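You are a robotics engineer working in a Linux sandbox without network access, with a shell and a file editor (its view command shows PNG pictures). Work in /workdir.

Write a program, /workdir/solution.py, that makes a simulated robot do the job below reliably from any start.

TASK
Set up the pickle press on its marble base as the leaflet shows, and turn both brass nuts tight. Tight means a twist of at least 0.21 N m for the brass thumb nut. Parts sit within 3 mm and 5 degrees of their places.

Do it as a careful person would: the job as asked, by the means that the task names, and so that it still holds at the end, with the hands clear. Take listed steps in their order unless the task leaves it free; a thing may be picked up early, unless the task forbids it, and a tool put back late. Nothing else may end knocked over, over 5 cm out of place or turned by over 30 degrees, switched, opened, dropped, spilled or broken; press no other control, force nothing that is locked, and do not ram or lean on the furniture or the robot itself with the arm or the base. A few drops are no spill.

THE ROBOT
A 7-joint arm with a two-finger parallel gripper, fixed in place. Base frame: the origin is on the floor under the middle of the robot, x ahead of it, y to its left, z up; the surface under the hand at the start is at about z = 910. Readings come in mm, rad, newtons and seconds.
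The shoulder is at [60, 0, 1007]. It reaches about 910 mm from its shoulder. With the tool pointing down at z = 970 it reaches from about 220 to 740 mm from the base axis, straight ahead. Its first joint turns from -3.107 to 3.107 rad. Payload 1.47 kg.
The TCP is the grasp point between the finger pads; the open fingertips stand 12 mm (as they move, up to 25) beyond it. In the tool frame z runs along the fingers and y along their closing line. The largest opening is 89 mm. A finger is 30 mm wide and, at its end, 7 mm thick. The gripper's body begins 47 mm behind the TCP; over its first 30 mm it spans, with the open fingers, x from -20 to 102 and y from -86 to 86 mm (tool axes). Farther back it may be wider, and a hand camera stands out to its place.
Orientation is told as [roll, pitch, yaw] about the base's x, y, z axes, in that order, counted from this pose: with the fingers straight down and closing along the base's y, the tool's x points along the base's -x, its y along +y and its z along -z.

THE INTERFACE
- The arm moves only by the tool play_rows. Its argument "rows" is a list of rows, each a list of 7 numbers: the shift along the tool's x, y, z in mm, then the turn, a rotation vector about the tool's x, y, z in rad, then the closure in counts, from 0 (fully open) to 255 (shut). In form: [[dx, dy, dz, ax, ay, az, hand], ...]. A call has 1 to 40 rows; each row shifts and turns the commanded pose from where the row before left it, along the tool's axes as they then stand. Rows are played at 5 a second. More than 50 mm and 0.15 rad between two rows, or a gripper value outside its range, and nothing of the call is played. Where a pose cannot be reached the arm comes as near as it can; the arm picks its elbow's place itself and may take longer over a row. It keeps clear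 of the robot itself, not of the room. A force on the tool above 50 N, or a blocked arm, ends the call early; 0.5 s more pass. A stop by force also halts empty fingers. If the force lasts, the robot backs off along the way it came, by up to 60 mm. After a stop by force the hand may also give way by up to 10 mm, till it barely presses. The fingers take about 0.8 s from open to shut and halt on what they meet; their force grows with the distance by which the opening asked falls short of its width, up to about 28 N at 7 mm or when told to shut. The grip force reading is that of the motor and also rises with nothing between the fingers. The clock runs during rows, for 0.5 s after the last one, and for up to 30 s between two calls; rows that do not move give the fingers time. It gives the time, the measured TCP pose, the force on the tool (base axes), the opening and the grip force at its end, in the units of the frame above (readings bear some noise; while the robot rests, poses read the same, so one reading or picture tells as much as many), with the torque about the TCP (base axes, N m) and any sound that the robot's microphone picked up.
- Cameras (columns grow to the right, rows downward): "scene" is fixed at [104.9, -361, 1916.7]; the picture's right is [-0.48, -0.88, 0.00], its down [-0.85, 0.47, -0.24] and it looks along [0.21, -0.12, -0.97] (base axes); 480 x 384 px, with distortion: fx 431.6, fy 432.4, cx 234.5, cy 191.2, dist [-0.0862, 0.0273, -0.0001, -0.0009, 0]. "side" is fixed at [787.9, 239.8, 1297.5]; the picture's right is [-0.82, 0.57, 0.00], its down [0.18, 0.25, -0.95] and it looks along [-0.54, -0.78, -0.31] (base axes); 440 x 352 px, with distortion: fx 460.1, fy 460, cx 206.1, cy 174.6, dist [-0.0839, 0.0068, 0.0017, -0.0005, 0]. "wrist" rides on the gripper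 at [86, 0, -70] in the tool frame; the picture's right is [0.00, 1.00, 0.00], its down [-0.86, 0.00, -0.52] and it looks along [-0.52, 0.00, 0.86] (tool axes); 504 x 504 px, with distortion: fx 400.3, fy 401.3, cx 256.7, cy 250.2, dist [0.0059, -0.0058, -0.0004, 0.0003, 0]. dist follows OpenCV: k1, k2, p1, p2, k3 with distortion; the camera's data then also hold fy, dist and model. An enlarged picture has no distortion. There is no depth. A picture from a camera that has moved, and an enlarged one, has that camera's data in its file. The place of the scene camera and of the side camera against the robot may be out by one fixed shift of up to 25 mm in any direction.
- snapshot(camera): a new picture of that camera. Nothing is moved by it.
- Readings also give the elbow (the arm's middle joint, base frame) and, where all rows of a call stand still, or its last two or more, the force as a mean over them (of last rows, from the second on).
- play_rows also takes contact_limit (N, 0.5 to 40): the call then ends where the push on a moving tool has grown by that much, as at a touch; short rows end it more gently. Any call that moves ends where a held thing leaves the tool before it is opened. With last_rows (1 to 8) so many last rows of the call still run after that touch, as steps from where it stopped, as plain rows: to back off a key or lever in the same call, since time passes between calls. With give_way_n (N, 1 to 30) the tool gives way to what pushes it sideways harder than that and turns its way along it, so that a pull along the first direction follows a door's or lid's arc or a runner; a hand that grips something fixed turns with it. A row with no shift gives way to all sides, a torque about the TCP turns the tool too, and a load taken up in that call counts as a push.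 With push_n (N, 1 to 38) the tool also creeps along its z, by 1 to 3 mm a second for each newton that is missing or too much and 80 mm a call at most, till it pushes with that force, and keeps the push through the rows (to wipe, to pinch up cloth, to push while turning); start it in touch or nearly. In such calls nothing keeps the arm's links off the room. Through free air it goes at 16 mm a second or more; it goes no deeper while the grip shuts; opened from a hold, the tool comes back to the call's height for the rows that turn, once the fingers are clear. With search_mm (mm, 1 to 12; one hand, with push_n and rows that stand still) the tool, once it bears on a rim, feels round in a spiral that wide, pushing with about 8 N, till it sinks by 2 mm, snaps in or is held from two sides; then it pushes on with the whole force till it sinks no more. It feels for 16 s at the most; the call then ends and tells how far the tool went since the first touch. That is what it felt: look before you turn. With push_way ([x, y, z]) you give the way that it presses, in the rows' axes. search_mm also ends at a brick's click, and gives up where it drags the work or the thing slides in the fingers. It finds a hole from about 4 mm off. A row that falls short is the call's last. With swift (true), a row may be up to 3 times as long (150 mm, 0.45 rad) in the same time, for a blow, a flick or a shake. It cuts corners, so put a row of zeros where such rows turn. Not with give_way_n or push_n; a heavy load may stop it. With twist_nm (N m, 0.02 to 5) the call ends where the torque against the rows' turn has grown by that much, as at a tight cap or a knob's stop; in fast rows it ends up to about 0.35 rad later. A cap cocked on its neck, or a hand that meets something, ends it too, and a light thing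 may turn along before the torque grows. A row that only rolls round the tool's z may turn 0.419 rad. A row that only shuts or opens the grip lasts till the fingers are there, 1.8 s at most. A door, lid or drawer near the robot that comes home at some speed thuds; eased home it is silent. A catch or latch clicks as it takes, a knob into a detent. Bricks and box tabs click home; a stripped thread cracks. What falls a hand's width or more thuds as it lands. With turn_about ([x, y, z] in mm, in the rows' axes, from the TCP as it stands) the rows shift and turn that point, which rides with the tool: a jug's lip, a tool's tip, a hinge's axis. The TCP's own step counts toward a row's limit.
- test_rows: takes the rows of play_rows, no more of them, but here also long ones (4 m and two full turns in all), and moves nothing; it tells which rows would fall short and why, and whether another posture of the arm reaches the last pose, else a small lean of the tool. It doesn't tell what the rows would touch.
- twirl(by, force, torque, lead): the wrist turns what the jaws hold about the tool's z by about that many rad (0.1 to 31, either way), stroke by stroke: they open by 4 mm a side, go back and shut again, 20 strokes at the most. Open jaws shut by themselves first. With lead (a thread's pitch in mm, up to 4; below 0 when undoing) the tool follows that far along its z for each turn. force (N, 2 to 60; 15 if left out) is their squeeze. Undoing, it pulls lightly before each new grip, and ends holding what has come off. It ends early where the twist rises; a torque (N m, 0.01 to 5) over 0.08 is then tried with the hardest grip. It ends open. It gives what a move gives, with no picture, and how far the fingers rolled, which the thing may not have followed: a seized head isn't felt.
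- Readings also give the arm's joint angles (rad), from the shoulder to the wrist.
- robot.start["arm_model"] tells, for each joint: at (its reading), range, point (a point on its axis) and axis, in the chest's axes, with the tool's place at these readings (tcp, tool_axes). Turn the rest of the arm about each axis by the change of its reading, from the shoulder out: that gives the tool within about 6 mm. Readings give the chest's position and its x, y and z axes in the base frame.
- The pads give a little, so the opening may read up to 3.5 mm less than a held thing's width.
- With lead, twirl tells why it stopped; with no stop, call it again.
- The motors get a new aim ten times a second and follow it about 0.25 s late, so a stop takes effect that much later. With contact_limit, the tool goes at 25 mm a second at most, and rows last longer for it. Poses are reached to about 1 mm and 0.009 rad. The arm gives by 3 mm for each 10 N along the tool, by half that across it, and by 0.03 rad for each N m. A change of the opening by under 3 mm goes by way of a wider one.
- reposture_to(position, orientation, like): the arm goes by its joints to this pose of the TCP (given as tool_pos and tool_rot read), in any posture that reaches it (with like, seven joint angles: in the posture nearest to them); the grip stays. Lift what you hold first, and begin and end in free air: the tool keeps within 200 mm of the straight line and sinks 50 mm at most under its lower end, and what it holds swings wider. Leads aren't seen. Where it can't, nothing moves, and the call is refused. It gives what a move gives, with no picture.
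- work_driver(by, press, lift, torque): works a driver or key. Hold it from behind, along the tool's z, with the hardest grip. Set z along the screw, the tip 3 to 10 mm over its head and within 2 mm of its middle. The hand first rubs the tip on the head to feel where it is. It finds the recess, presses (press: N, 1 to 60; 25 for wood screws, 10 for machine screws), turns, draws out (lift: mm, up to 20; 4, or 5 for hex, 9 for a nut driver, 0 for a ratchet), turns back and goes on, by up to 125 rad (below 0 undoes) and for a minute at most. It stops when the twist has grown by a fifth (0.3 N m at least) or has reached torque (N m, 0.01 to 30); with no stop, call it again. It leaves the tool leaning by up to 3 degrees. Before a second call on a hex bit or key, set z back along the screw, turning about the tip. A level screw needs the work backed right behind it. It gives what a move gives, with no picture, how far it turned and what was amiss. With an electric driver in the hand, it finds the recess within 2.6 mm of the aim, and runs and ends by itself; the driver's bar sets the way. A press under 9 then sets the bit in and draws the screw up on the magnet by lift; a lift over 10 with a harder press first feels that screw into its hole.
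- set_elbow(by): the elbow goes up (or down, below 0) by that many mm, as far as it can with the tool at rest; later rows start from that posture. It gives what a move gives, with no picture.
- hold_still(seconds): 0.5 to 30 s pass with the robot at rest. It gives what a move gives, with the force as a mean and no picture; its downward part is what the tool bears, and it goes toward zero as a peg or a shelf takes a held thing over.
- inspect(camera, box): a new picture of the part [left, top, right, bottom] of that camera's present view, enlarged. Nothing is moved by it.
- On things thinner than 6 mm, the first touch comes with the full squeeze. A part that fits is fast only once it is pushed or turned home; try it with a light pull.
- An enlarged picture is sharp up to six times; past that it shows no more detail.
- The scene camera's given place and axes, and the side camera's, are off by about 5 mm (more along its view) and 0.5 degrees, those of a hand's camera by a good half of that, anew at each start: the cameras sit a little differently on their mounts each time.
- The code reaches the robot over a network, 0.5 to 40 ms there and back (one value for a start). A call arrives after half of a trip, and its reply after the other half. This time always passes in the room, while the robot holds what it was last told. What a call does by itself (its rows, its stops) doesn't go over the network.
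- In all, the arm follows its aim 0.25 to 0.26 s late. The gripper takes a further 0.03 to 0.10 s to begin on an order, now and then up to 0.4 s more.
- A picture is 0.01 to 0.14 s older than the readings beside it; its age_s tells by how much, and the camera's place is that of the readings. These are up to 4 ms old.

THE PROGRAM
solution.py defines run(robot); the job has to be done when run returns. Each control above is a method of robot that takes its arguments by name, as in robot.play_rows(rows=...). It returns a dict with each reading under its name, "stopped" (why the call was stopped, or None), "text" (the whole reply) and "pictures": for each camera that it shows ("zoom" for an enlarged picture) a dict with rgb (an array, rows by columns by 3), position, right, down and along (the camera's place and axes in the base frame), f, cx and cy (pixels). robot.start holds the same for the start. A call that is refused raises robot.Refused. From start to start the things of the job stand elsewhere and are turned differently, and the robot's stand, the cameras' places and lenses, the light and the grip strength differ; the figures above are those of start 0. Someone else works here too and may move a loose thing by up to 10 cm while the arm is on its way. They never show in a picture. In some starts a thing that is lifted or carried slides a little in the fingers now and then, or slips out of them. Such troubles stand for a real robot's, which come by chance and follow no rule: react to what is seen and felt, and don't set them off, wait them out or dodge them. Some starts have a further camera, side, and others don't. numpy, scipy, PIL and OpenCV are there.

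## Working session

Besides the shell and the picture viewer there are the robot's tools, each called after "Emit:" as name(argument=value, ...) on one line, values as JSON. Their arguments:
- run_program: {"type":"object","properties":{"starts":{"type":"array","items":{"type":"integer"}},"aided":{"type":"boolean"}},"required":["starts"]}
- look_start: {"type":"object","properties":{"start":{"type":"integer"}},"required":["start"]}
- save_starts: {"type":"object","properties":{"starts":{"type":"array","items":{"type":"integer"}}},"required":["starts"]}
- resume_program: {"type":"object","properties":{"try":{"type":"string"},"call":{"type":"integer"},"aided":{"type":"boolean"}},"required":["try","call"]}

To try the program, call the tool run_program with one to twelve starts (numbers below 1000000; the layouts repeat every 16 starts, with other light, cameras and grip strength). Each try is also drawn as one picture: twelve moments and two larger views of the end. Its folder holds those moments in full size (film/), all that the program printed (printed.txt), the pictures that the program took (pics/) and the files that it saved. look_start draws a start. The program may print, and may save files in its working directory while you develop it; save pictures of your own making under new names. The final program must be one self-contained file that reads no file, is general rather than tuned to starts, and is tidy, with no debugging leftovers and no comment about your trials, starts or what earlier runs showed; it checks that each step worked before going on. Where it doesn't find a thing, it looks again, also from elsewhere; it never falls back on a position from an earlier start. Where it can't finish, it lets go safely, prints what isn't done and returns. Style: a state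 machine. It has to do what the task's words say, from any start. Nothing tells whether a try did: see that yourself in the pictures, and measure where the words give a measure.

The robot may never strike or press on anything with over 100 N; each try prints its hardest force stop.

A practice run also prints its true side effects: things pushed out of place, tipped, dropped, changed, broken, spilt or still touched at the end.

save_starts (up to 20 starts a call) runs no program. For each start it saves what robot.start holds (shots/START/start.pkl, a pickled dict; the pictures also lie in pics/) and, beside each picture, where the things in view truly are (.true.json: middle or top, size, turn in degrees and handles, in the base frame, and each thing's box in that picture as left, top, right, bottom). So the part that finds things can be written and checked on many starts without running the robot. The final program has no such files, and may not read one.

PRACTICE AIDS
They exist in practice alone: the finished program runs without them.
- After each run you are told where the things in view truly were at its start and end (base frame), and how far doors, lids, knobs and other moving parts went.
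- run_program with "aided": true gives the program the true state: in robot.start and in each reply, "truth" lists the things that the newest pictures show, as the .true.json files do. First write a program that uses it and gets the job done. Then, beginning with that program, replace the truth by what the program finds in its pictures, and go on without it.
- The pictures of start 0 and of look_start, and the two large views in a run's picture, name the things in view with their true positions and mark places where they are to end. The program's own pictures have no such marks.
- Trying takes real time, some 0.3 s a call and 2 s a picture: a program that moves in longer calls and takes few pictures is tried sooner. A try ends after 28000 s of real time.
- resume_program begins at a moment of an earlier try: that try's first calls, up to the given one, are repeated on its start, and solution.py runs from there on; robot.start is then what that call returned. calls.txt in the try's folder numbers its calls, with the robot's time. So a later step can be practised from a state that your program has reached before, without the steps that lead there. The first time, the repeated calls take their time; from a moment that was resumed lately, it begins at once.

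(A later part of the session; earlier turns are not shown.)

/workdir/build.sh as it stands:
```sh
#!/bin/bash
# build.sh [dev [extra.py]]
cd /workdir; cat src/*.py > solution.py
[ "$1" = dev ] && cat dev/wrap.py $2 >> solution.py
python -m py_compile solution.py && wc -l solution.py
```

```bash
cd /workdir && grep -v "play_\|repos\|in hand\|measure" runs/039_start119/trace.txt | cut -c1-150 | tail -42; grep -n "TROUBLE" -B14 runs/038_start126/trace.txt | cut -c1-170
```

```text
 27 239.4    follow e0.86 c0.46 cross bar [ 345.3 -401.3 1069.2] yaw 129.9 tilt 0.1
 33 245.3    follow e0.88 c0.46 cross bar [ 346.4 -401.3 1069. ] yaw 129.9 tilt 0.1
 39 250.0    follow e0.87 c0.46 cross bar [ 345.4 -400.3 1069. ] yaw 129.9 tilt 0.1
 45 254.9    follow e0.87 c0.48 cross bar [ 345.6 -402.1 1069.1] yaw 130.0 tilt 0.1
 45 254.9 !! TROUBLE it does not go into its place
 45 254.9 == recover cross bar
 46 256.9 == carry cross bar
 48 262.5 == put_aside cross bar
 51 268.1 == let_go cross bar
 54 271.4    follow e0.95 c0.79 cross bar [ 153.4 -337.1  918.9] yaw -150.1 tilt 0.0
 54 271.4 == review cross bar
 61 280.5    refine e0.48 c0.59 marble base [ 344.4 -399.9  984.8] yaw -50.4 tilt 0.0
 61 280.5    find e0.76 c0.64 marble base [ 341.2 -396.4  985. ] yaw 129.8 tilt 0.0
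 61 280.5 == approach cross bar
 65 291.8    follow e0.95 c0.78 cross bar [ 153.5 -337.   918.9] yaw -150.1 tilt 0.1
 65 291.8 == take cross bar
 69 296.2    follow e0.94 c0.82 cross bar [ 153.2 -337.3  918.9] yaw -150.1 tilt 0.1
 71 299.6 == carry cross bar
 74 305.8 == set_down cross bar
 75 305.8    follow e0.89 c0.44 cross bar [ 340.1 -397.  1088.7] yaw 129.9 tilt 0.2
 75 305.8 == check_press cross bar
 76 305.8    refine e0.73 c0.54 marble base [ 341.1 -396.5  985. ] yaw -50.2 tilt 0.0
 82 311.4    follow e0.88 c0.46 cross bar [ 341.3 -396.6 1068.5] yaw 130.0 tilt 0.2
 88 316.9    follow e0.88 c0.47 cross bar [ 341.3 -396.4 1061.9] yaw 130.0 tilt 0.2
 94 322.1    follow e0.89 c0.45 cross bar [ 341.9 -396.7 1068.5] yaw 129.9 tilt 0.2
100 329.4    follow e0.86 c0.47 cross bar [ 341.1 -396.2 1044.1] yaw 129.8 tilt 0.1
100 329.4 == let_go cross bar
102 334.1 == check_placed cross bar
103 334.1    follow e0.92 c0.32 cross bar [ 341.1 -396.4 1044.3] yaw 129.8 tilt 0.0
103 334.1 == check_press cross bar
104 334.1    refine e0.79 c0.63 marble base [ 340.8 -396.6  985. ] yaw -50.2 tilt 0.0
104 334.1 == approach thumb nut
108 339.9    follow e0.91 c0.61 thumb nut [ 216.3 -474.1  929.6] yaw -0.7 tilt 0.5
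108 339.9 == take thumb nut
112 344.6    follow e0.88 c0.52 thumb nut [ 216.2 -474.1  929.8] yaw -0.7 tilt 0.4
114 348.0 == carry thumb nut
117 353.8 == set_down thumb nut
118 353.8    follow e0.89 c0.69 thumb nut [ 395.9 -462.9 1088.2] yaw -5.1 tilt 0.1
118 353.8 == check_press thumb nut
119 353.8    refine e0.83 c0.63 marble base [ 340.5 -395.9  985. ] yaw -50.3 tilt 0.0
124 358.8    follow e0.88 c0.72 thumb nut [ 395.2 -462.4 1067.9] yaw -5.1 tilt 0.1
124 358.8 == caught thumb nut
264-180 427.1 == check_placed thumb nut
265-181 427.1    follow e0.92 c0.78 thumb nut [ 402.9 -507.2 1060.8] yaw -42.8 tilt 0.0
266-181 427.1 == check_press thumb nut
267-182 427.1    refine e0.82 c0.64 marble base [ 340.2 -448.7  984.8] yaw -42.8 tilt 0.0
268-182 427.1 == approach thumb nut
269-183 429.1     play_ 2  [386.4, -483.2, 1139.0] [  0   0 114] F [-0.45, 0.07, 0.06] T [0.0, -0.02, 0.01] w 43.9   
270-184 432.1     play_ 11  [178.1, -572.4, 993.5] [  0   0 120] F [0.0, 0.3, -0.4] T [0.01, 0.01, 0.02] w 43.9   
271-185 432.8     repos   [179.7, -572.4, 992.8] [  0   0 120] F [0.2, 0.2, -0.6] T [0.02, 0.0, -0.01] w 43.9   
272-186 432.8    follow e0.92 c0.62 thumb nut [ 178.4 -573.6  930. ] yaw -0.0 tilt 0.4
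273-186 432.8 == take thumb nut
274-187 434.2     play_ 2  [178.5, -573.8, 985.2] [  0   0 120] F [0.4, 0.4, -0.4] T [0.0, -0.02, -0.01] w 43.9   
275-188 434.9     repos   [179.0, -573.7, 985.6] [  0   0 120] F [0.4, -0.6, 1.0] T [-0.01, 0.02, 0.0] w 43.9   
276-189 437.5     play_ 10 {'contact_limit': 3.0} [179.4, -573.0, 948.1] [  0   0 120] F [-0.2, -0.5, -0.1] T [0.0, -0.02, -0.04] w 43.9   
277-190 437.5    follow e0.30 c0.06 thumb nut [ 182.4 -567.   927.1] yaw -0.0 tilt 0.7
278:190 437.5 !! TROUBLE it is not between the fingers
```

```bash
cd /workdir && python3 dev/fake.py 7 12 2>&1 | cut -c1-100; ./build.sh dev
```

```text
The press is set up and both nuts are tight.
layout 7: sim 403s calls 151 pics 59 cpu 13s; tight: [('set_down', 'dish', 3.1, 'base'), ('set_down'
The press is set up and both nuts are tight.
layout 12: sim 404s calls 150 pics 59 cpu 16s; tight: [('set_down', 'dish', 3.1, 'base'), ('set_down
1829 solution.py
```

Emit:
run_program(starts=[130,131,132,133,134,135,136,137,138,139,140,141])

```text
start 130: the program ran to its end; ended at 618 s after 230 calls; force stops 0; side effects: none; picture: runs/040_start130/film.png
truly, at the start (base frame, mm): press base middle [354.0, -424.0, 985.0], turned 139.0 degrees; drip dish middle [594.0, -371.0, 934.0], turned -135.0 degrees; cucumber basket middle [454.0, -300.0, 955.0], turned 105.0 degrees; wooden pressing plate middle [298.0, -673.0, 940.0], turned -134.0 degrees; green pressing block middle [233.0, -618.0, 942.0], turned -134.0 degrees; cross bar middle [183.0, -699.0, 939.0], turned -44.0 degrees; brass thumb nut middle [287.0, -518.0, 918.0], turned -57.0 degrees; brass thumb nut middle [164.0, -615.0, 930.0], turned -128.0 degrees; dish board middle [537.0, -354.0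, 916.0], turned -135.0 degrees; pickle press leaflet middle [544.0, -615.0, 1055.0], turned -135.0 degrees
truly, at the end (base frame, mm): press base middle [354.0, -423.0, 985.0], turned 138.0 degrees; drip dish middle [354.0, -423.0, 946.0], turned -131.0 degrees; cucumber basket middle [355.0, -423.0, 972.0], turned 107.0 degrees; wooden pressing plate middle [356.0, -423.0, 1001.0], turned -128.0 degrees; green pressing block middle [356.0, -423.0, 1014.0], turned -130.0 degrees; cross bar middle [355.0, -424.0, 1044.0], turned -42.0 degrees; brass thumb nut middle [419.0, -480.0, 1061.0], turned -146.0 degrees; brass thumb nut middle [290.0, -366.0, 1061.0], turned 141.0 degrees; dish board middle [537.0, -354.0, 916.0], turned -135.0 degrees; pickle press leaflet middle [544.0, -615.0, 1055.0], turned -135.0 degrees; bar board middle [226.0, -653.0, 920.0], turned -134.0 degrees; blender plug middle [-53.0, -562.0, 1060.0], turned 135.0 degrees; bowl cupboard drawer middle [237.0, -484.0, 786.0], slid to 0.0 (shut 0.0, open 475.0)
truly, parts that move: bowl cupboard drawer slides from 0 (shut) to 475 (open) mm: 0 at the start, 0 to 0 on the way, 0 at the end; cancel button slides from 0 (shut) to 2 (open) mm: -0 at the start, -0 to -0 on the way, -0 at the end; browning dial turns from 0 (shut) to 250 (open) degrees: 0 at the start, 0 to 0 on the way, 0 at the end; toaster lever slides from 0 (shut) to 48 (open) mm: -0 at the start, -0 to -0 on the way, -0 at the end; blender speed dial turns from 0 (shut) to 120 (open) degrees: 0 at the start, 0 to 0 on the way, 0 at the end
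The press is set up and both nuts are tight.

start 131: the program ran to its end; ended at 619 s after 219 calls; force stops 0; side effects: none; picture: runs/040_start131/film.png
truly, at the start (base frame, mm): press base middle [389.0, -502.0, 985.0], turned -135.0 degrees; drip dish middle [594.0, -371.0, 934.0], turned -135.0 degrees; cucumber basket middle [472.0, -330.0, 955.0], turned -135.0 degrees; wooden pressing plate middle [312.0, -672.0, 940.0], turned -135.0 degrees; green pressing block middle [248.0, -616.0, 942.0], turned -135.0 degrees; cross bar middle [196.0, -695.0, 939.0], turned -45.0 degrees; brass thumb nut middle [226.0, -549.0, 930.0], turned -135.0 degrees; brass thumb nut middle [175.0, -584.0, 930.0], turned -1.0 degrees; blender plug middle [-53.0, -562.0, 1060.0], turned 135.0 degrees
truly, at the end (base frame, mm): press base middle [389.0, -502.0, 985.0], turned -135.0 degrees; drip dish middle [390.0, -502.0, 946.0], turned -135.0 degrees; cucumber basket middle [389.0, -502.0, 972.0], turned -136.0 degrees; wooden pressing plate middle [389.0, -502.0, 1001.0], turned -135.0 degrees; green pressing block middle [388.0, -502.0, 1014.0], turned -135.0 degrees; cross bar middle [388.0, -502.0, 1044.0], turned 45.0 degrees; brass thumb nut middle [450.0, -441.0, 1061.0], turned 129.0 degrees; brass thumb nut middle [328.0, -562.0, 1061.0], turned -95.0 degrees; bar board middle [240.0, -651.0, 920.0], turned -135.0 degrees; pickle press leaflet middle [544.0, -615.0, 1055.0], turned -135.0 degrees; blender plug middle [-53.0, -562.0, 1060.0], turned 135.0 degrees; dish board middle [537.0, -354.0, 916.0], turned -135.0 degrees; blender cord middle [153.0, -765.0, 925.0]; bowl cupboard drawer middle [237.0, -484.0, 786.0],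 slid to 0.0 (shut 0.0, open 475.0); wine glass middle [410.0, -860.0, 1032.0], turned -135.0 degrees
truly, parts that move: cancel button slides from 0 (shut) to 2 (open) mm: -0 at the start, -0 to -0 on the way, -0 at the end; browning dial turns from 0 (shut) to 250 (open) degrees: 0 at the start, 0 to 0 on the way, 0 at the end; bowl cupboard drawer slides from 0 (shut) to 475 (open) mm: 0 at the start, 0 to 0 on the way, 0 at the end; toaster lever slides from 0 (shut) to 48 (open) mm: -0 at the start, -0 to -0 on the way, -0 at the end
The press is set up and both nuts are tight.

start 132: the program ran to its end; ended at 642 s after 235 calls; force stops 0; side effects: none; picture: runs/040_start132/film.png
truly, at the start (base frame, mm): press base middle [389.0, -502.0, 985.0], turned -135.0 degrees; drip dish middle [594.0, -370.0, 934.0], turned -135.0 degrees; cucumber basket middle [467.0, -298.0, 955.0], turned -29.0 degrees; wooden pressing plate middle [295.0, -679.0, 940.0], turned -132.0 degrees; green pressing block middle [229.0, -626.0, 942.0], turned -132.0 degrees; cross bar middle [181.0, -707.0, 939.0], turned -42.0 degrees; brass thumb nut middle [204.0, -560.0, 930.0], turned -132.0 degrees; brass thumb nut middle [150.0, -600.0, 930.0], turned -13.0 degrees; dish board middle [537.0, -353.0, 916.0], turned -135.0 degrees
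truly, at the end (base frame, mm): press base middle [389.0, -502.0, 985.0], turned -135.0 degrees; drip dish middle [388.0, -501.0, 946.0], turned -150.0 degrees; cucumber basket middle [388.0, -502.0, 972.0], turned -28.0 degrees; wooden pressing plate middle [389.0, -502.0, 1001.0], turned -132.0 degrees; green pressing block middle [389.0, -502.0, 1014.0], turned -132.0 degrees; cross bar middle [389.0, -502.0, 1044.0], turned 45.0 degrees; brass thumb nut middle [450.0, -441.0, 1061.0], turned 136.0 degrees; brass thumb nut middle [328.0, -563.0, 1061.0], turned -106.0 degrees; pickle press leaflet middle [544.0, -615.0, 1055.0], turned -135.0 degrees; bar board middle [223.0, -661.0, 920.0], turned -132.0 degrees; blender plug middle [-53.0, -562.0, 1060.0], turned 135.0 degrees; dish board middle [537.0, -353.0, 916.0], turned -135.0 degrees; blender cord middle [153.0, -765.0, 925.0]; wine glass middle [410.0, -860.0, 1032.0], turned -135.0 degrees
truly, parts that move: bowl cupboard drawer slides from 0 (shut) to 475 (open) mm: 0 at the start, 0 to 0 on the way, 0 at the end; blender speed dial turns from 0 (shut) to 120 (open) degrees: 0 at the start, 0 to 0 on the way, 0 at the end
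The press is set up and both nuts are tight.

start 133: the program ran to its end; ended at 709 s after 281 calls; force stops 0; side effects: none; picture: runs/040_start133/film.png
truly, at the start (base frame, mm): press base middle [389.0, -431.0, 985.0], turned -135.0 degrees; drip dish middle [594.0, -300.0, 934.0], turned -135.0 degrees; cucumber basket middle [499.0, -182.0, 955.0], turned -141.0 degrees; wooden pressing plate middle [312.0, -602.0, 940.0], turned -135.0 degrees; green pressing block middle [222.0, -566.0, 942.0], turned -55.0 degrees; cross bar middle [196.0, -624.0, 939.0], turned -45.0 degrees; brass thumb nut middle [208.0, -475.0, 930.0], turned -81.0 degrees; brass thumb nut middle [183.0, -522.0, 930.0], turned -135.0 degrees; blender plug middle [-53.0, -491.0, 1060.0], turned 135.0 degrees; bar board middle [241.0, -580.0, 920.0], turned -135.0 degrees
truly, at the end (base frame, mm): press base middle [389.0, -431.0, 985.0], turned -135.0 degrees; drip dish middle [389.0, -431.0, 946.0], turned -135.0 degrees; cucumber basket middle [389.0, -432.0, 972.0], turned -141.0 degrees; wooden pressing plate middle [389.0, -431.0, 1001.0], turned -120.0 degrees; green pressing block middle [389.0, -431.0, 1014.0], turned -12.0 degrees; cross bar middle [389.0, -431.0, 1044.0], turned -135.0 degrees; brass thumb nut middle [450.0, -370.0, 1061.0], turned -176.0 degrees; brass thumb nut middle [327.0, -491.0, 1061.0], turned 131.0 degrees; pickle press leaflet middle [544.0, -544.0, 1055.0], turned -135.0 degrees; bar board middle [241.0, -580.0, 920.0], turned -135.0 degrees; wine glass middle [410.0, -789.0, 1032.0], turned -135.0 degrees; blender cord middle [153.0, -694.0, 925.0]; dish board middle [537.0, -283.0, 916.0], turned -135.0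 degrees; blender plug middle [-53.0, -491.0, 1060.0], turned 135.0 degrees; bowl cupboard drawer middle [237.0, -413.0, 786.0], slid to 0.0 (shut 0.0, open 475.0); nearly spent towel roll middle [613.0, -644.0, 932.0], turned -127.0 degrees
truly, parts that move: cancel button slides from 0 (shut) to 2 (open) mm: -0 at the start, -0 to -0 on the way, -0 at the end; browning dial turns from 0 (shut) to 250 (open) degrees: 0 at the start, 0 to 0 on the way, 0 at the end; bowl cupboard drawer slides from 0 (shut) to 475 (open) mm: 0 at the start, 0 to 0 on the way, 0 at the end; toaster lever slides from 0 (shut) to 48 (open) mm: -0 at the start, -0 to -0 on the way, -0 at the end; blender speed dial turns from 0 (shut) to 120 (open) degrees: 0 at the start, 0 to 0 on the way, 0 at the end
cross bar: it does not go into its place
The press is set up and both nuts are tight.

start 134: the program ran to its end; ended at 681 s after 252 calls; force stops 0; side effects: none; picture: runs/040_start134/film.png
truly, at the start (base frame, mm): press base middle [474.0, 357.0, 985.0], turned 54.0 degrees; drip dish middle [348.0, 605.0, 934.0], turned -40.0 degrees; cucumber basket middle [248.0, 509.0, 955.0], turned -39.0 degrees; wooden pressing plate middle [651.0, 296.0, 940.0], turned -43.0 degrees; green pressing block middle [597.0, 230.0, 942.0], turned -43.0 degrees; cross bar middle [698.0, 141.0, 919.0], turned 46.0 degrees; brass thumb nut middle [641.0, 196.0, 930.0], turned -46.0 degrees; brass thumb nut middle [606.0, 149.0, 930.0], turned 130.0 degrees; dish board middle [336.0, 547.0, 916.0], turned -40.0 degrees
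truly, at the end (base frame, mm): press base middle [474.0, 357.0, 985.0], turned 54.0 degrees; drip dish middle [473.0, 357.0, 946.0], turned -61.0 degrees; cucumber basket middle [474.0, 357.0, 972.0], turned -46.0 degrees; wooden pressing plate middle [474.0, 358.0, 1001.0], turned -62.0 degrees; green pressing block middle [474.0, 359.0, 1014.0], turned -49.0 degrees; cross bar middle [474.0, 357.0, 1044.0], turned 54.0 degrees; brass thumb nut middle [423.0, 288.0, 1061.0], turned -143.0 degrees; brass thumb nut middle [525.0, 426.0, 1061.0], turned 31.0 degrees; bar board middle [632.0, 224.0, 920.0], turned -43.0 degrees; pickle press leaflet middle [615.0, 544.0, 1055.0], turned -45.0 degrees; dish board middle [336.0, 547.0, 916.0], turned -40.0 degrees; blender plug middle [562.0, -53.0, 1060.0], turned -135.0 degrees; bowl cupboard drawer middle [484.0, 237.0, 786.0], slid to 0.0 (shut 0.0, open 475.0); blender cord middle [765.0, 153.0, 925.0]
truly, parts that move: bowl cupboard drawer slides from 0 (shut) to 475 (open) mm: 0 at the start, 0 to 0 on the way, 0 at the end; cancel button slides from 0 (shut) to 2 (open) mm: -0 at the start, -0 to -0 on the way, -0 at the end; browning dial turns from 0 (shut) to 250 (open) degrees: 0 at the start, 0 to 0 on the way, 0 at the end; toaster lever slides from 0 (shut) to 48 (open) mm: -0 at the start, -0 to -0 on the way, -0 at the end
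pressing plate: it is not between the fingers
thumb nut: the fingers met something on their way down
The press is set up and both nuts are tight.

start 135: the program ran to its end; ended at 592 s after 221 calls; force stops 0; side effects: none; picture: runs/040_start135/film.png
truly, at the start (base frame, mm): press base middle [341.0, -396.0, 985.0], turned 130.0 degrees; drip dish middle [583.0, -268.0, 934.0], turned -132.0 degrees; cucumber basket middle [458.0, -236.0, 955.0], turned -132.0 degrees; wooden pressing plate middle [296.0, -602.0, 940.0], turned -138.0 degrees; green pressing block middle [236.0, -543.0, 942.0], turned -138.0 degrees; cross bar middle [179.0, -619.0, 939.0], turned -48.0 degrees; brass thumb nut middle [217.0, -474.0, 930.0], turned -138.0 degrees; brass thumb nut middle [171.0, -516.0, 930.0], turned -138.0 degrees; blender plug middle [-53.0, -491.0, 1060.0], turned 135.0 degrees; bar board middle [226.0, -577.0, 920.0], turned -138.0 degrees; dish board middle [525.0, -255.0, 916.0], turned -132.0 degrees; pickle press leaflet middle [544.0, -544.0, 1055.0], turned -135.0 degrees
truly, at the end (base frame, mm): press base middle [341.0, -396.0, 985.0], turned 129.0 degrees; drip dish middle [342.0, -397.0, 946.0], turned -136.0 degrees; cucumber basket middle [341.0, -396.0, 972.0], turned -138.0 degrees; wooden pressing plate middle [341.0, -396.0, 1001.0], turned -144.0 degrees; green pressing block middle [341.0, -396.0, 1014.0], turned -144.0 degrees; cross bar middle [342.0, -396.0, 1044.0], turned -51.0 degrees; brass thumb nut middle [396.0, -462.0, 1061.0], turned 125.0 degrees; brass thumb nut middle [287.0, -329.0, 1061.0], turned 125.0 degrees; dish board middle [525.0, -255.0, 916.0], turned -132.0 degrees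; pickle press leaflet middle [544.0, -544.0, 1055.0], turned -135.0 degrees; bar board middle [226.0, -577.0, 920.0], turned -138.0 degrees; blender plug middle [-53.0, -491.0, 1060.0], turned 135.0 degrees; bowl cupboard drawer middle [237.0, -413.0, 786.0], slid to 0.0 (shut 0.0, open 475.0)
truly, parts that move: bowl cupboard drawer slides from 0 (shut) to 475 (open) mm: 0 at the start, 0 to 0 on the way, 0 at the end; cancel button slides from 0 (shut) to 2 (open) mm: -0 at the start, -0 to -0 on the way, -0 at the end; browning dial turns from 0 (shut) to 250 (open) degrees: 0 at the start, 0 to 0 on the way, 0 at the end; toaster lever slides from 0 (shut) to 48 (open) mm: -0 at the start, -0 to -0 on the way, -0 at the end; blender speed dial turns from 0 (shut) to 120 (open) degrees: 0 at the start, 0 to 0 on the way, 0 at the end
The press is set up and both nuts are tight.

start 136: the program ran to its end; ended at 616 s after 215 calls; force stops 0; side effects: none; picture: runs/040_start136/film.png
truly, at the start (base frame, mm): press base middle [389.0, -502.0, 985.0], turned -135.0 degrees; drip dish middle [594.0, -370.0, 934.0], turned -135.0 degrees; cucumber basket middle [502.0, -250.0, 955.0], turned 26.0 degrees; wooden pressing plate middle [312.0, -672.0, 940.0], turned -135.0 degrees; green pressing block middle [225.0, -634.0, 942.0], turned 38.0 degrees; cross bar middle [196.0, -695.0, 939.0], turned -45.0 degrees; brass thumb nut middle [248.0, -573.0, 930.0], turned 146.0 degrees; brass thumb nut middle [177.0, -577.0, 930.0], turned 158.0 degrees; blender plug middle [-53.0, -562.0, 1060.0], turned 135.0 degrees; bar board middle [241.0, -650.0, 920.0], turned -135.0 degrees
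truly, at the end (base frame, mm): press base middle [389.0, -502.0, 985.0], turned -135.0 degrees; drip dish middle [388.0, -501.0, 946.0], turned -134.0 degrees; cucumber basket middle [390.0, -502.0, 972.0], turned 27.0 degrees; wooden pressing plate middle [389.0, -502.0, 1001.0], turned -135.0 degrees; green pressing block middle [389.0, -502.0, 1014.0], turned 23.0 degrees; cross bar middle [388.0, -502.0, 1044.0], turned 45.0 degrees; brass thumb nut middle [450.0, -441.0, 1061.0], turned 51.0 degrees; brass thumb nut middle [328.0, -563.0, 1061.0], turned 64.0 degrees; bar board middle [241.0, -650.0, 920.0], turned -135.0 degrees; pickle press leaflet middle [544.0, -615.0, 1055.0], turned -135.0 degrees; blender plug middle [-53.0, -562.0, 1060.0], turned 135.0 degrees; dish board middle [537.0, -353.0, 916.0], turned -135.0 degrees; blender cord middle [153.0, -765.0, 925.0]; bowl cupboard drawer middle [237.0, -484.0, 786.0], slid to 0.0 (shut 0.0, open 475.0); wine glass middle [410.0, -860.0, 1032.0], turned -135.0 degrees
truly, parts that move: cancel button slides from 0 (shut) to 2 (open) mm: -0 at the start, -0 to -0 on the way, -0 at the end; browning dial turns from 0 (shut) to 250 (open) degrees: 0 at the start, 0 to 0 on the way, 0 at the end; bowl cupboard drawer slides from 0 (shut) to 475 (open) mm: 0 at the start, 0 to 0 on the way, 0 at the end; toaster lever slides from 0 (shut) to 48 (open) mm: -0 at the start, -0 to -0 on the way, -0 at the end; blender speed dial turns from 0 (shut) to 120 (open) degrees: 0 at the start, 0 to 0 on the way, 0 at the end
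The press is set up and both nuts are tight.

start 137: the program ran to its end; ended at 682 s after 280 calls; force stops 0; side effects: none; picture: runs/040_start137/film.png
truly, at the start (base frame, mm): press base middle [328.0, -390.0, 985.0], turned -39.0 degrees; drip dish middle [583.0, -307.0, 934.0], turned -136.0 degrees; cucumber basket middle [418.0, -254.0, 955.0], turned -160.0 degrees; wooden pressing plate middle [297.0, -606.0, 940.0], turned -133.0 degrees; green pressing block middle [255.0, -524.0, 942.0], turned -47.0 degrees; cross bar middle [182.0, -632.0, 939.0], turned -43.0 degrees; brass thumb nut middle [208.0, -485.0, 930.0], turned -133.0 degrees; brass thumb nut middle [165.0, -530.0, 930.0], turned -133.0 degrees; blender plug middle [-53.0, -491.0, 1060.0], turned 135.0 degrees; bar board middle [225.0, -586.0, 920.0], turned -133.0 degrees
truly, at the end (base frame, mm): press base middle [328.0, -390.0, 985.0], turned -39.0 degrees; drip dish middle [328.0, -390.0, 946.0], turned -130.0 degrees; cucumber basket middle [328.0, -390.0, 972.0], turned -153.0 degrees; wooden pressing plate middle [328.0, -389.0, 1001.0], turned -142.0 degrees; green pressing block middle [329.0, -389.0, 1014.0], turned -60.0 degrees; cross bar middle [329.0, -390.0, 1044.0], turned -39.0 degrees; brass thumb nut middle [395.0, -444.0, 1061.0], turned 143.0 degrees; brass thumb nut middle [262.0, -336.0, 1061.0], turned 142.0 degrees; bar board middle [225.0, -586.0, 920.0], turned -133.0 degrees; blender plug middle [-53.0, -491.0, 1060.0], turned 135.0 degrees; dish board middle [527.0, -289.0, 916.0], turned -136.0 degrees; pickle press leaflet middle [544.0, -544.0, 1055.0], turned -135.0 degrees; bowl cupboard drawer middle [237.0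, -413.0, 786.0], slid to 0.0 (shut 0.0, open 475.0)
truly, parts that move: bowl cupboard drawer slides from 0 (shut) to 475 (open) mm: 0 at the start, 0 to 0 on the way, 0 at the end; cancel button slides from 0 (shut) to 2 (open) mm: -0 at the start, -0 to -0 on the way, -0 at the end; browning dial turns from 0 (shut) to 250 (open) degrees: 0 at the start, 0 to 0 on the way, 0 at the end; toaster lever slides from 0 (shut) to 48 (open) mm: -0 at the start, -0 to -0 on the way, -0 at the end; blender speed dial turns from 0 (shut) to 120 (open) degrees: 0 at the start, 0 to 0 on the way, 0 at the end
cross bar: it slipped out of the fingers
cross bar: it slipped out of the fingers
The press is set up and both nuts are tight.

start 138: the program ran to its end; ended at 707 s after 258 calls; force stops 0; side effects: none; picture: runs/040_start138/film.png
truly, at the start (base frame, mm): press base middle [389.0, -431.0, 985.0], turned -135.0 degrees; drip dish middle [598.0, -285.0, 934.0], turned -130.0 degrees; cucumber basket middle [481.0, -209.0, 955.0], turned 37.0 degrees; wooden pressing plate middle [312.0, -602.0, 940.0], turned -135.0 degrees; green pressing block middle [236.0, -563.0, 942.0], turned 39.0 degrees; cross bar middle [196.0, -624.0, 939.0], turned -45.0 degrees; brass thumb nut middle [226.0, -478.0, 930.0], turned -135.0 degrees; brass thumb nut middle [183.0, -522.0, 930.0], turned -135.0 degrees; blender plug middle [-53.0, -491.0, 1060.0], turned 135.0 degrees
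truly, at the end (base frame, mm): press base middle [389.0, -431.0, 985.0], turned -135.0 degrees; drip dish middle [389.0, -432.0, 946.0], turned -129.0 degrees; cucumber basket middle [390.0, -431.0, 972.0], turned 40.0 degrees; wooden pressing plate middle [389.0, -431.0, 1001.0], turned -135.0 degrees; green pressing block middle [390.0, -431.0, 1014.0], turned 39.0 degrees; cross bar middle [389.0, -432.0, 1044.0], turned -135.0 degrees; brass thumb nut middle [450.0, -370.0, 1061.0], turned 132.0 degrees; brass thumb nut middle [328.0, -492.0, 1061.0], turned 121.0 degrees; pickle press leaflet middle [544.0, -544.0, 1055.0], turned -135.0 degrees; bar board middle [241.0, -580.0, 920.0], turned -135.0 degrees; wine glass middle [410.0, -789.0, 1032.0], turned -135.0 degrees; blender cord middle [153.0, -694.0, 925.0]; blender plug middle [-53.0, -491.0, 1060.0], turned 135.0 degrees; dish board middle [540.0, -272.0, 916.0], turned -130.0 degrees; bowl cupboard drawer middle [237.0, -413.0, 786.0], slid to 0.0 (shut 0.0, open 475.0); nearly spent towel roll middle [613.0, -644.0, 932.0], turned -127.0 degrees
truly, parts that move: cancel button slides from 0 (shut) to 2 (open) mm: -0 at the start, -0 to -0 on the way, -0 at the end; browning dial turns from 0 (shut) to 250 (open) degrees: 0 at the start, 0 to 0 on the way, 0 at the end; bowl cupboard drawer slides from 0 (shut) to 475 (open) mm: 0 at the start, 0 to 0 on the way, 0 at the end; toaster lever slides from 0 (shut) to 48 (open) mm: -0 at the start, -0 to -0 on the way, -0 at the end; blender speed dial turns from 0 (shut) to 120 (open) degrees: 0 at the start, 0 to 0 on the way, 0 at the end
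cucumber basket: it slipped out of the fingers
cucumber basket: it slipped out of the fingers
The press is set up and both nuts are tight.

start 139: the program ran to its end; ended at 753 s after 295 calls; force stops 0; side effects: none; picture: runs/040_start139/film.png
truly, at the start (base frame, mm): press base middle [318.0, -502.0, 985.0], turned -135.0 degrees; drip dish middle [523.0, -370.0, 934.0], turned -135.0 degrees; cucumber basket middle [446.0, -247.0, 955.0], turned -34.0 degrees; wooden pressing plate middle [212.0, -684.0, 940.0], turned -133.0 degrees; green pressing block middle [146.0, -630.0, 942.0], turned -133.0 degrees; cross bar middle [97.0, -711.0, 939.0], turned -43.0 degrees; brass thumb nut middle [122.0, -563.0, 930.0], turned -133.0 degrees; brass thumb nut middle [80.0, -609.0, 930.0], turned -133.0 degrees; dish board middle [467.0, -353.0, 916.0], turned -135.0 degrees; blender plug middle [-123.0, -562.0, 1060.0], turned 135.0 degrees; pickle press leaflet middle [474.0, -615.0, 1055.0], turned -135.0 degrees; bar board middle [140.0, -665.0, 920.0], turned -133.0 degrees
truly, at the end (base frame, mm): press base middle [318.0, -502.0, 985.0], turned -135.0 degrees; drip dish middle [318.0, -503.0, 946.0], turned -135.0 degrees; cucumber basket middle [318.0, -502.0, 972.0], turned -34.0 degrees; wooden pressing plate middle [319.0, -503.0, 1001.0], turned -133.0 degrees; green pressing block middle [319.0, -503.0, 1014.0], turned -149.0 degrees; cross bar middle [319.0, -502.0, 1044.0], turned 45.0 degrees; brass thumb nut middle [379.0, -441.0, 1061.0], turned 169.0 degrees; brass thumb nut middle [258.0, -563.0, 1061.0], turned 138.0 degrees; pickle press leaflet middle [474.0, -615.0, 1055.0], turned -135.0 degrees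; bar board middle [140.0, -665.0, 920.0], turned -133.0 degrees; dish board middle [467.0, -353.0, 916.0], turned -135.0 degrees; blender plug middle [-123.0, -562.0, 1060.0], turned 135.0 degrees; wine glass middle [340.0, -860.0, 1032.0], turned -135.0 degrees; blender cord middle [82.0, -765.0, 925.0]; bowl cupboard drawer middle [166.0, -484.0, 786.0], slid to 0.0 (shut 0.0, open 475.0)
truly, parts that move: cancel button slides from 0 (shut) to 2 (open) mm: -0 at the start, -0 to -0 on the way, -0 at the end; browning dial turns from 0 (shut) to 250 (open) degrees: 0 at the start, 0 to 0 on the way, 0 at the end; bowl cupboard drawer slides from 0 (shut) to 475 (open) mm: 0 at the start, 0 to 0 on the way, 0 at the end; toaster lever slides from 0 (shut) to 48 (open) mm: -0 at the start, -0 to -0 on the way, -0 at the end; blender speed dial turns from 0 (shut) to 120 (open) degrees: 0 at the start, 0 to 0 on the way, 0 at the end
pressing block: it slipped out of the fingers
cross bar: it slipped out of the fingers
thumb nut: it slipped out of the fingers
The press is set up and both nuts are tight.

start 140: the program ran to its end; ended at 617 s after 219 calls; force stops 0; side effects: none; picture: runs/040_start140/film.png
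truly, at the start (base frame, mm): press base middle [530.0, -30.0, 985.0], turned -90.0 degrees; drip dish middle [582.0, 208.0, 934.0], turned -90.0 degrees; cucumber basket middle [467.0, 150.0, 955.0], turned -90.0 degrees; wooden pressing plate middle [596.0, -205.0, 940.0], turned -90.0 degrees; green pressing block middle [511.0, -210.0, 942.0], turned -90.0 degrees; cross bar middle [530.0, -303.0, 939.0], turned 0.0 degrees; brass thumb nut middle [448.0, -178.0, 930.0], turned -90.0 degrees; brass thumb nut middle [437.0, -256.0, 930.0], turned -17.0 degrees; blender plug middle [260.0, -385.0, 1060.0], turned 180.0 degrees; bar board middle [530.0, -240.0, 920.0], turned -90.0 degrees; pickle press leaflet middle [719.0, 0.0, 1055.0], turned -90.0 degrees; blender cord middle [548.0, -383.0, 925.0]
truly, at the end (base frame, mm): press base middle [529.0, -30.0, 985.0], turned -90.0 degrees; drip dish middle [529.0, -30.0, 946.0], turned -90.0 degrees; cucumber basket middle [530.0, -29.0, 972.0], turned -90.0 degrees; wooden pressing plate middle [530.0, -29.0, 1001.0], turned -95.0 degrees; green pressing block middle [530.0, -29.0, 1014.0], turned -88.0 degrees; cross bar middle [530.0, -30.0, 1044.0], turned -90.0 degrees; brass thumb nut middle [529.0, 56.0, 1061.0], turned 177.0 degrees; brass thumb nut middle [530.0, -116.0, 1061.0], turned -110.0 degrees; pickle press leaflet middle [719.0, 0.0, 1055.0], turned -90.0 degrees; bar board middle [530.0, -240.0, 920.0], turned -90.0 degrees; wine glass middle [798.0, -268.0, 1032.0], turned -90.0 degrees; blender cord middle [548.0, -383.0, 925.0]; dish board middle [530.0, 180.0, 916.0], turned -90.0 degrees; blender plug middle [260.0, -385.0, 1060.0], turned 180.0 degrees; binder clip middle [913.0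, -185.0, 1067.0], turned -10.0 degrees; nearly spent towel roll middle [838.0, -22.0, 932.0], turned -82.0 degrees
truly, parts that move: bowl cupboard drawer slides from 0 (shut) to 475 (open) mm: 0 at the start, 0 to 0 on the way, 0 at the end; cancel button slides from 0 (shut) to 2 (open) mm: -0 at the start, -0 to -0 on the way, -0 at the end; browning dial turns from 0 (shut) to 250 (open) degrees: 0 at the start, 0 to 0 on the way, 0 at the end; toaster lever slides from 0 (shut) to 48 (open) mm: -0 at the start, -0 to -0 on the way, -0 at the end; blender speed dial turns from 0 (shut) to 120 (open) degrees: 0 at the start, 0 to 0 on the way, 0 at the end
The press is set up and both nuts are tight.

start 141: the program ran to its end; ended at 693 s after 249 calls; force stops 0; side effects: none; picture: runs/040_start141/film.png
truly, at the start (base frame, mm): press base middle [232.0, -494.0, 985.0], turned 115.0 degrees; drip dish middle [488.0, -406.0, 934.0], turned -135.0 degrees; cucumber basket middle [338.0, -344.0, 955.0], turned 34.0 degrees; wooden pressing plate middle [206.0, -708.0, 940.0], turned -135.0 degrees; green pressing block middle [111.0, -655.0, 942.0], turned -134.0 degrees; cross bar middle [90.0, -730.0, 939.0], turned -45.0 degrees; brass thumb nut middle [120.0, -584.0, 930.0], turned -135.0 degrees; brass thumb nut middle [60.0, -627.0, 930.0], turned -37.0 degrees; dish board middle [431.0, -389.0, 916.0], turned -135.0 degrees; pickle press leaflet middle [438.0, -650.0, 1055.0], turned -135.0 degrees
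truly, at the end (base frame, mm): press base middle [232.0, -494.0, 985.0], turned 115.0 degrees; drip dish middle [232.0, -494.0, 946.0], turned -139.0 degrees; cucumber basket middle [232.0, -494.0, 972.0], turned 31.0 degrees; wooden pressing plate middle [232.0, -494.0, 1001.0], turned -140.0 degrees; green pressing block middle [232.0, -494.0, 1014.0], turned -124.0 degrees; cross bar middle [232.0, -495.0, 1044.0], turned 115.0 degrees; brass thumb nut middle [269.0, -571.0, 1061.0], turned 131.0 degrees; brass thumb nut middle [195.0, -416.0, 1061.0], turned -134.0 degrees; dish board middle [431.0, -389.0, 916.0], turned -135.0 degrees; pickle press leaflet middle [438.0, -650.0, 1055.0], turned -135.0 degrees; bar board middle [134.0, -686.0, 920.0], turned -135.0 degrees; bowl cupboard drawer middle [130.0, -519.0, 786.0], slid to 0.0 (shut 0.0, open 475.0); blender plug middle [-159.0, -597.0, 1060.0], turned 135.0 degrees
truly, parts that move: bowl cupboard drawer slides from 0 (shut) to 475 (open) mm: 0 at the start, 0 to 0 on the way, 0 at the end; cancel button slides from 0 (shut) to 2 (open) mm: -0 at the start, -0 to -0 on the way, -0 at the end; browning dial turns from 0 (shut) to 250 (open) degrees: 0 at the start, 0 to 0 on the way, 0 at the end; toaster lever slides from 0 (shut) to 48 (open) mm: -0 at the start, -0 to -0 on the way, -0 at the end; blender speed dial turns from 0 (shut) to 120 (open) degrees: 0 at the start, 0 to 0 on the way, 0 at the end
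thumb nut: it does not get tight
The press is set up and both nuts are tight.
```

```bash
cd /workdir && grep -h "twirl\|TROUBLE" runs/040_start141/trace.txt | cut -c1-260; echo; grep -h "twirl" runs/040_start13[0-4]/trace.txt | awk '{ $1="";$2=""; print }' | sed 's/\[.*\] w//' | cut -c1-150; echo; n=$(grep -n "== set_down cross bar" runs/040_start133/trace.txt | head -1 | cut -d: -f1); sed -n "$n,+135p" runs/040_start133/trace.txt | grep -v "play_\|repos\|in hand\|measure" | cut -c1-130; grep "marble base\|mount" runs/040_start133/trace.txt | head -7 | cut -c1-150
```

```text
196 368.6     twirl  {'by': 31.0, 'force': 15, 'torque': 0.25, 'lead': 1.25} [268.9, -571.0, 1082.0] [  0  -1 -34] F [0.08, -0.19, 0.13] T [0.02, 0.01, 0.02] w 44.2 18.326  
197 444.0     twirl  {'by': 18.346563597333848, 'force': 15, 'torque': 0.25, 'lead': 1.25} [268.7, -571.1, 1078.9] [-1  1 83] F [-0.01, 0.12, 0.08] T [0.0, 0.01, -0.01] w 44.2 14.416 the twist at the wrist rose to the torque asked for 
198 451.6     twirl  {'by': 1, 'force': 60, 'torque': 0.4} [268.9, -571.9, 1078.6] [-1  0 26] F [0.18, 0.28, 0.14] T [0.03, 0.01, 0.0] w 44.2 0.995  
225 544.9     twirl  {'by': 31.0, 'force': 15, 'torque': 0.25, 'lead': 1.25} [195.2, -415.8, 1083.3] [  0   0 -34] F [0.24, -0.08, -0.07] T [-0.02, 0.01, 0.0] w 44.3 16.755  
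226 604.1     twirl  {'by': 19.91756359733385, 'force': 15, 'torque': 0.25, 'lead': 1.25} [194.5, -416.7, 1080.2] [  0   1 -44] F [-0.01, 0.56, -0.16] T [-0.02, 0.01, -0.03] w 44.3 15.882  
227 642.4     twirl  {'by': 4.03556359733385, 'force': 15, 'torque': 0.25, 'lead': 1.25} [195.5, -415.8, 1078.8] [ 0  0 17] F [0.17, 0.07, 0.03] T [0.03, 0.01, 0.05] w 43.8 4.032  
227 642.4 !! TROUBLE it does not get tight
243 672.1     twirl  {'by': 10.394635789266374, 'force': 15, 'torque': 0.25, 'lead': 1.25} [194.5, -416.0, 1079.3] [ 0  0 -1] F [0.07, -0.13, 0.1] T [-0.01, -0.03, 0.0] w 45.5 0.175 the twist at the wrist rose to the torque asked for 
244 687.1     twirl  {'by': 1, 'force': 60, 'torque': 0.4} [195.3, -416.0, 1078.4] [0 0 3] F [0.18, 0.31, 0.0] T [-0.04, 0.0, 0.03] w 44.1 0.995  

  twirl {'by': 31.0, 'force': 15, 'torque': 0.25, 'lead': 1.25}  44.6 16.581
  twirl {'by': 20.09156359733385, 'force': 15, 'torque': 0.25, 'lead': 1.25}  44.6 15.708
  twirl {'by': 4.383563597333849, 'force': 15, 'torque': 0.25, 'lead': 1.25}  45.2 0.82 the twist at the wrist rose to the torque asked for
  twirl {'by': 1, 'force': 60, 'torque': 0.4}  43.7 0.995
  twirl {'by': 31.0, 'force': 15, 'torque': 0.25, 'lead': 1.25}  44.6 18.326
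  twirl {'by': 18.346563597333848, 'force': 15, 'torque': 0.25, 'lead': 1.25}  44.6 14.399 the twist at the wrist rose to the torque asked for
  twirl {'by': 1, 'force': 60, 'torque': 0.4}  44.6 0.995
  twirl {'by': 31.0, 'force': 15, 'torque': 0.25, 'lead': 1.25}  44.0 15.882
  twirl {'by': 20.79056359733385, 'force': 15, 'torque': 0.25, 'lead': 1.25}  44.0 15.708
  twirl {'by': 5.08256359733385, 'force': 15, 'torque': 0.25, 'lead': 1.25}  44.0 1.117 the twist at the wrist rose to the torque asked for
  twirl {'by': 1, 'force': 60, 'torque': 0.4}  44.0 0.017 the twist at the wrist rose to the torque asked for
  twirl {'by': 31.0, 'force': 15, 'torque': 0.25, 'lead': 1.25}  44.0 17.453
  twirl {'by': 19.21956359733385, 'force': 15, 'torque': 0.25, 'lead': 1.25}  44.0 14.853 the twist at the wrist rose to the torque asked for
  twirl {'by': 1, 'force': 60, 'torque': 0.4}  44.0 0.017 the twist at the wrist rose to the torque asked for
  twirl {'by': 31.0, 'force': 15, 'torque': 0.25, 'lead': 1.25}  44.7 16.755
  twirl {'by': 19.91756359733385, 'force': 15, 'torque': 0.25, 'lead': 1.25}  44.5 15.533
  twirl {'by': 4.38456359733385, 'force': 15, 'torque': 0.25, 'lead': 1.25}  44.1 0.716 the twist at the wrist rose to the torque asked for
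  twirl {'by': 1, 'force': 60, 'torque': 0.4}  43.6 0.995
  twirl {'by': 31.0, 'force': 15, 'torque': 0.25, 'lead': 1.25}  44.7 19.548
  twirl {'by': 17.12456359733385, 'force': 15, 'torque': 0.25, 'lead': 1.25}  45.2 13.491 the twist at the wrist rose to the torque asked for
  twirl {'by': 1, 'force': 60, 'torque': 0.4}  44.2 0.995
  twirl {'by': 31.0, 'force': 15, 'torque': 0.25, 'lead': 1.25}  44.3 16.93
  twirl {'by': 19.74256359733385, 'force': 15, 'torque': 0.25, 'lead': 1.25}  44.3 15.708
  twirl {'by': 4.0345635973338485, 'force': 15, 'torque': 0.25, 'lead': 1.25}  44.3 0.035 the twist at the wrist rose to the torque asked for
  twirl {'by': 1, 'force': 60, 'torque': 0.4}  44.3 0.995
  twirl {'by': 31.0, 'force': 15, 'torque': 0.25, 'lead': 1.25}  44.1 18.151
  twirl {'by': 18.52156359733385, 'force': 15, 'torque': 0.25, 'lead': 1.25}  44.1 14.835 the twist at the wrist rose to the torque asked for
  twirl {'by': 1, 'force': 60, 'torque': 0.4}  43.9 0.995
  twirl {'by': 31.0, 'force': 15, 'torque': 0.25, 'lead': 1.25}  44.2 17.802
  twirl {'by': 18.87056359733385, 'force': 15, 'torque': 0.25, 'lead': 1.25}  44.0 14.853 the twist at the wrist rose to the torque asked for
  twirl {'by': 1, 'force': 60, 'torque': 0.4}  44.0 0.995
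  twirl {'by': 31.0, 'force': 15, 'torque': 0.25, 'lead': 1.25}  44.8 16.232
  twirl {'by': 20.44056359733385, 'force': 15, 'torque': 0.25, 'lead': 1.25}  45.4 15.708
  twirl {'by': 4.732563597333849, 'force': 15, 'torque': 0.25, 'lead': 1.25}  45.8 1.1 the twist at the wrist rose to the torque asked for
  twirl {'by': 1, 'force': 60, 'torque': 0.4}  44.7 0.995

141 231.7 == set_down cross bar
142 231.7    follow e0.91 c0.30 cross bar [ 389.4 -430.9 1087.7] yaw -134.9 tilt 0.1
142 231.7 == check_press cross bar
143 231.7    refine e0.78 c0.66 marble base [ 389.1 -431.2  984.7] yaw 45.0 tilt 0.0
149 238.5    follow e0.91 c0.32 cross bar [ 389.6 -431.1 1061.9] yaw -134.9 tilt 0.1
155 244.6    follow e0.89 c0.38 cross bar [ 389.4 -431.5 1060.7] yaw -134.8 tilt 0.2
161 249.8    follow e0.91 c0.34 cross bar [ 390.3 -431.6 1062.8] yaw -134.8 tilt 3.3
167 257.2    follow e0.91 c0.29 cross bar [ 388.6 -430.9 1060.4] yaw -134.8 tilt 0.4
173 263.1    follow e0.91 c0.28 cross bar [ 388.7 -432.  1061.7] yaw -134.8 tilt 0.1
173 263.1 !! TROUBLE it does not go into its place
173 263.1 == recover cross bar
174 265.6 == carry cross bar
176 270.0 == put_aside cross bar
179 275.8 == let_go cross bar
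182 279.0    follow e0.95 c0.48 cross bar [ 261.2 -358.1  919. ] yaw -149.9 tilt 0.0
182 279.0 == review cross bar
189 287.8    refine e0.83 c0.57 marble base [ 388.8 -431.   984.8] yaw 45.0 tilt 0.0
189 287.8    find e0.25 c0.66 marble base [ 447.2 -478.5  985. ] yaw 166.7 tilt 0.0
189 287.8 == approach cross bar
193 304.6    follow e0.95 c0.44 cross bar [ 261. -358.  919.] yaw -149.8 tilt 0.0
193 304.6 == take cross bar
197 309.2    follow e0.93 c0.45 cross bar [ 260.9 -358.1  919. ] yaw -149.8 tilt 0.0
199 312.6 == carry cross bar
202 317.9 == set_down cross bar
203 317.9    follow e0.90 c0.30 cross bar [ 388.3 -430.5 1088.1] yaw -135.0 tilt 0.1
203 317.9 == check_press cross bar
204 317.9    refine e0.81 c0.66 marble base [ 389.  -431.2  984.7] yaw 45.0 tilt 0.0
209 325.3    follow e0.91 c0.28 cross bar [ 388.7 -431.4 1044.2] yaw -135.1 tilt 0.1
209 325.3 == let_go cross bar
211 328.9 == check_placed cross bar
212 328.9    follow e0.92 c0.35 cross bar [ 388.6 -431.5 1044.1] yaw -135.1 tilt 0.1
212 328.9 == check_press cross bar
213 328.9    refine e0.87 c0.77 marble base [ 389.  -431.2  984.7] yaw 45.0 tilt 0.0
213 328.9 == approach thumb nut
217 334.8    follow e0.88 c0.42 thumb nut [ 207.6 -475.   929. ] yaw 0.0 tilt 0.4
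217 334.8 == take thumb nut
221 339.4    follow e0.83 c0.23 thumb nut [ 207.  -475.3  930.4] yaw -0.0 tilt 0.3
223 343.4 == carry thumb nut
226 349.6 == set_down thumb nut
227 349.6    follow e0.81 c0.28 thumb nut [ 449.  -369.4 1088.2] yaw -0.1 tilt 0.1
227 349.6 == check_press thumb nut
228 349.6    refine e0.81 c0.80 marble base [ 388.7 -431.1  984.7] yaw 45.0 tilt 0.0
233 355.8    follow e0.82 c0.31 thumb nut [ 449.  -370.8 1067.8] yaw -0.1 tilt 0.2
233 355.8 == caught thumb nut
234 358.6 == screw thumb nut
  0   0.0 == survey marble base
  4   4.9    find e0.78 c0.85 marble base [ 387.2 -433.2  985. ] yaw 44.8 tilt 0.0
 32  35.5    find e0.77 c0.88 marble base [ 389.2 -431.3  984.9] yaw 45.1 tilt 0.0
 32  35.5    refine e0.77 c0.87 marble base [ 389.3 -431.3  984.7] yaw 45.1 tilt 0.0
 32  35.5 mount [ 85.69   2.53 -67.16] planes [(array([-0.674,  0.672,  0.307]), -388), (array([0.714, 0.7  , 0.   ]), -395)] cpu 62.3
 32  35.5    marble base [ 389.3 -431.3  984.7] yaw 45.1 tilt 0.0
 47  88.4    refine e0.68 c0.80 marble base [ 389.7 -431.5  984.7] yaw 45.1 tilt 0.0
```

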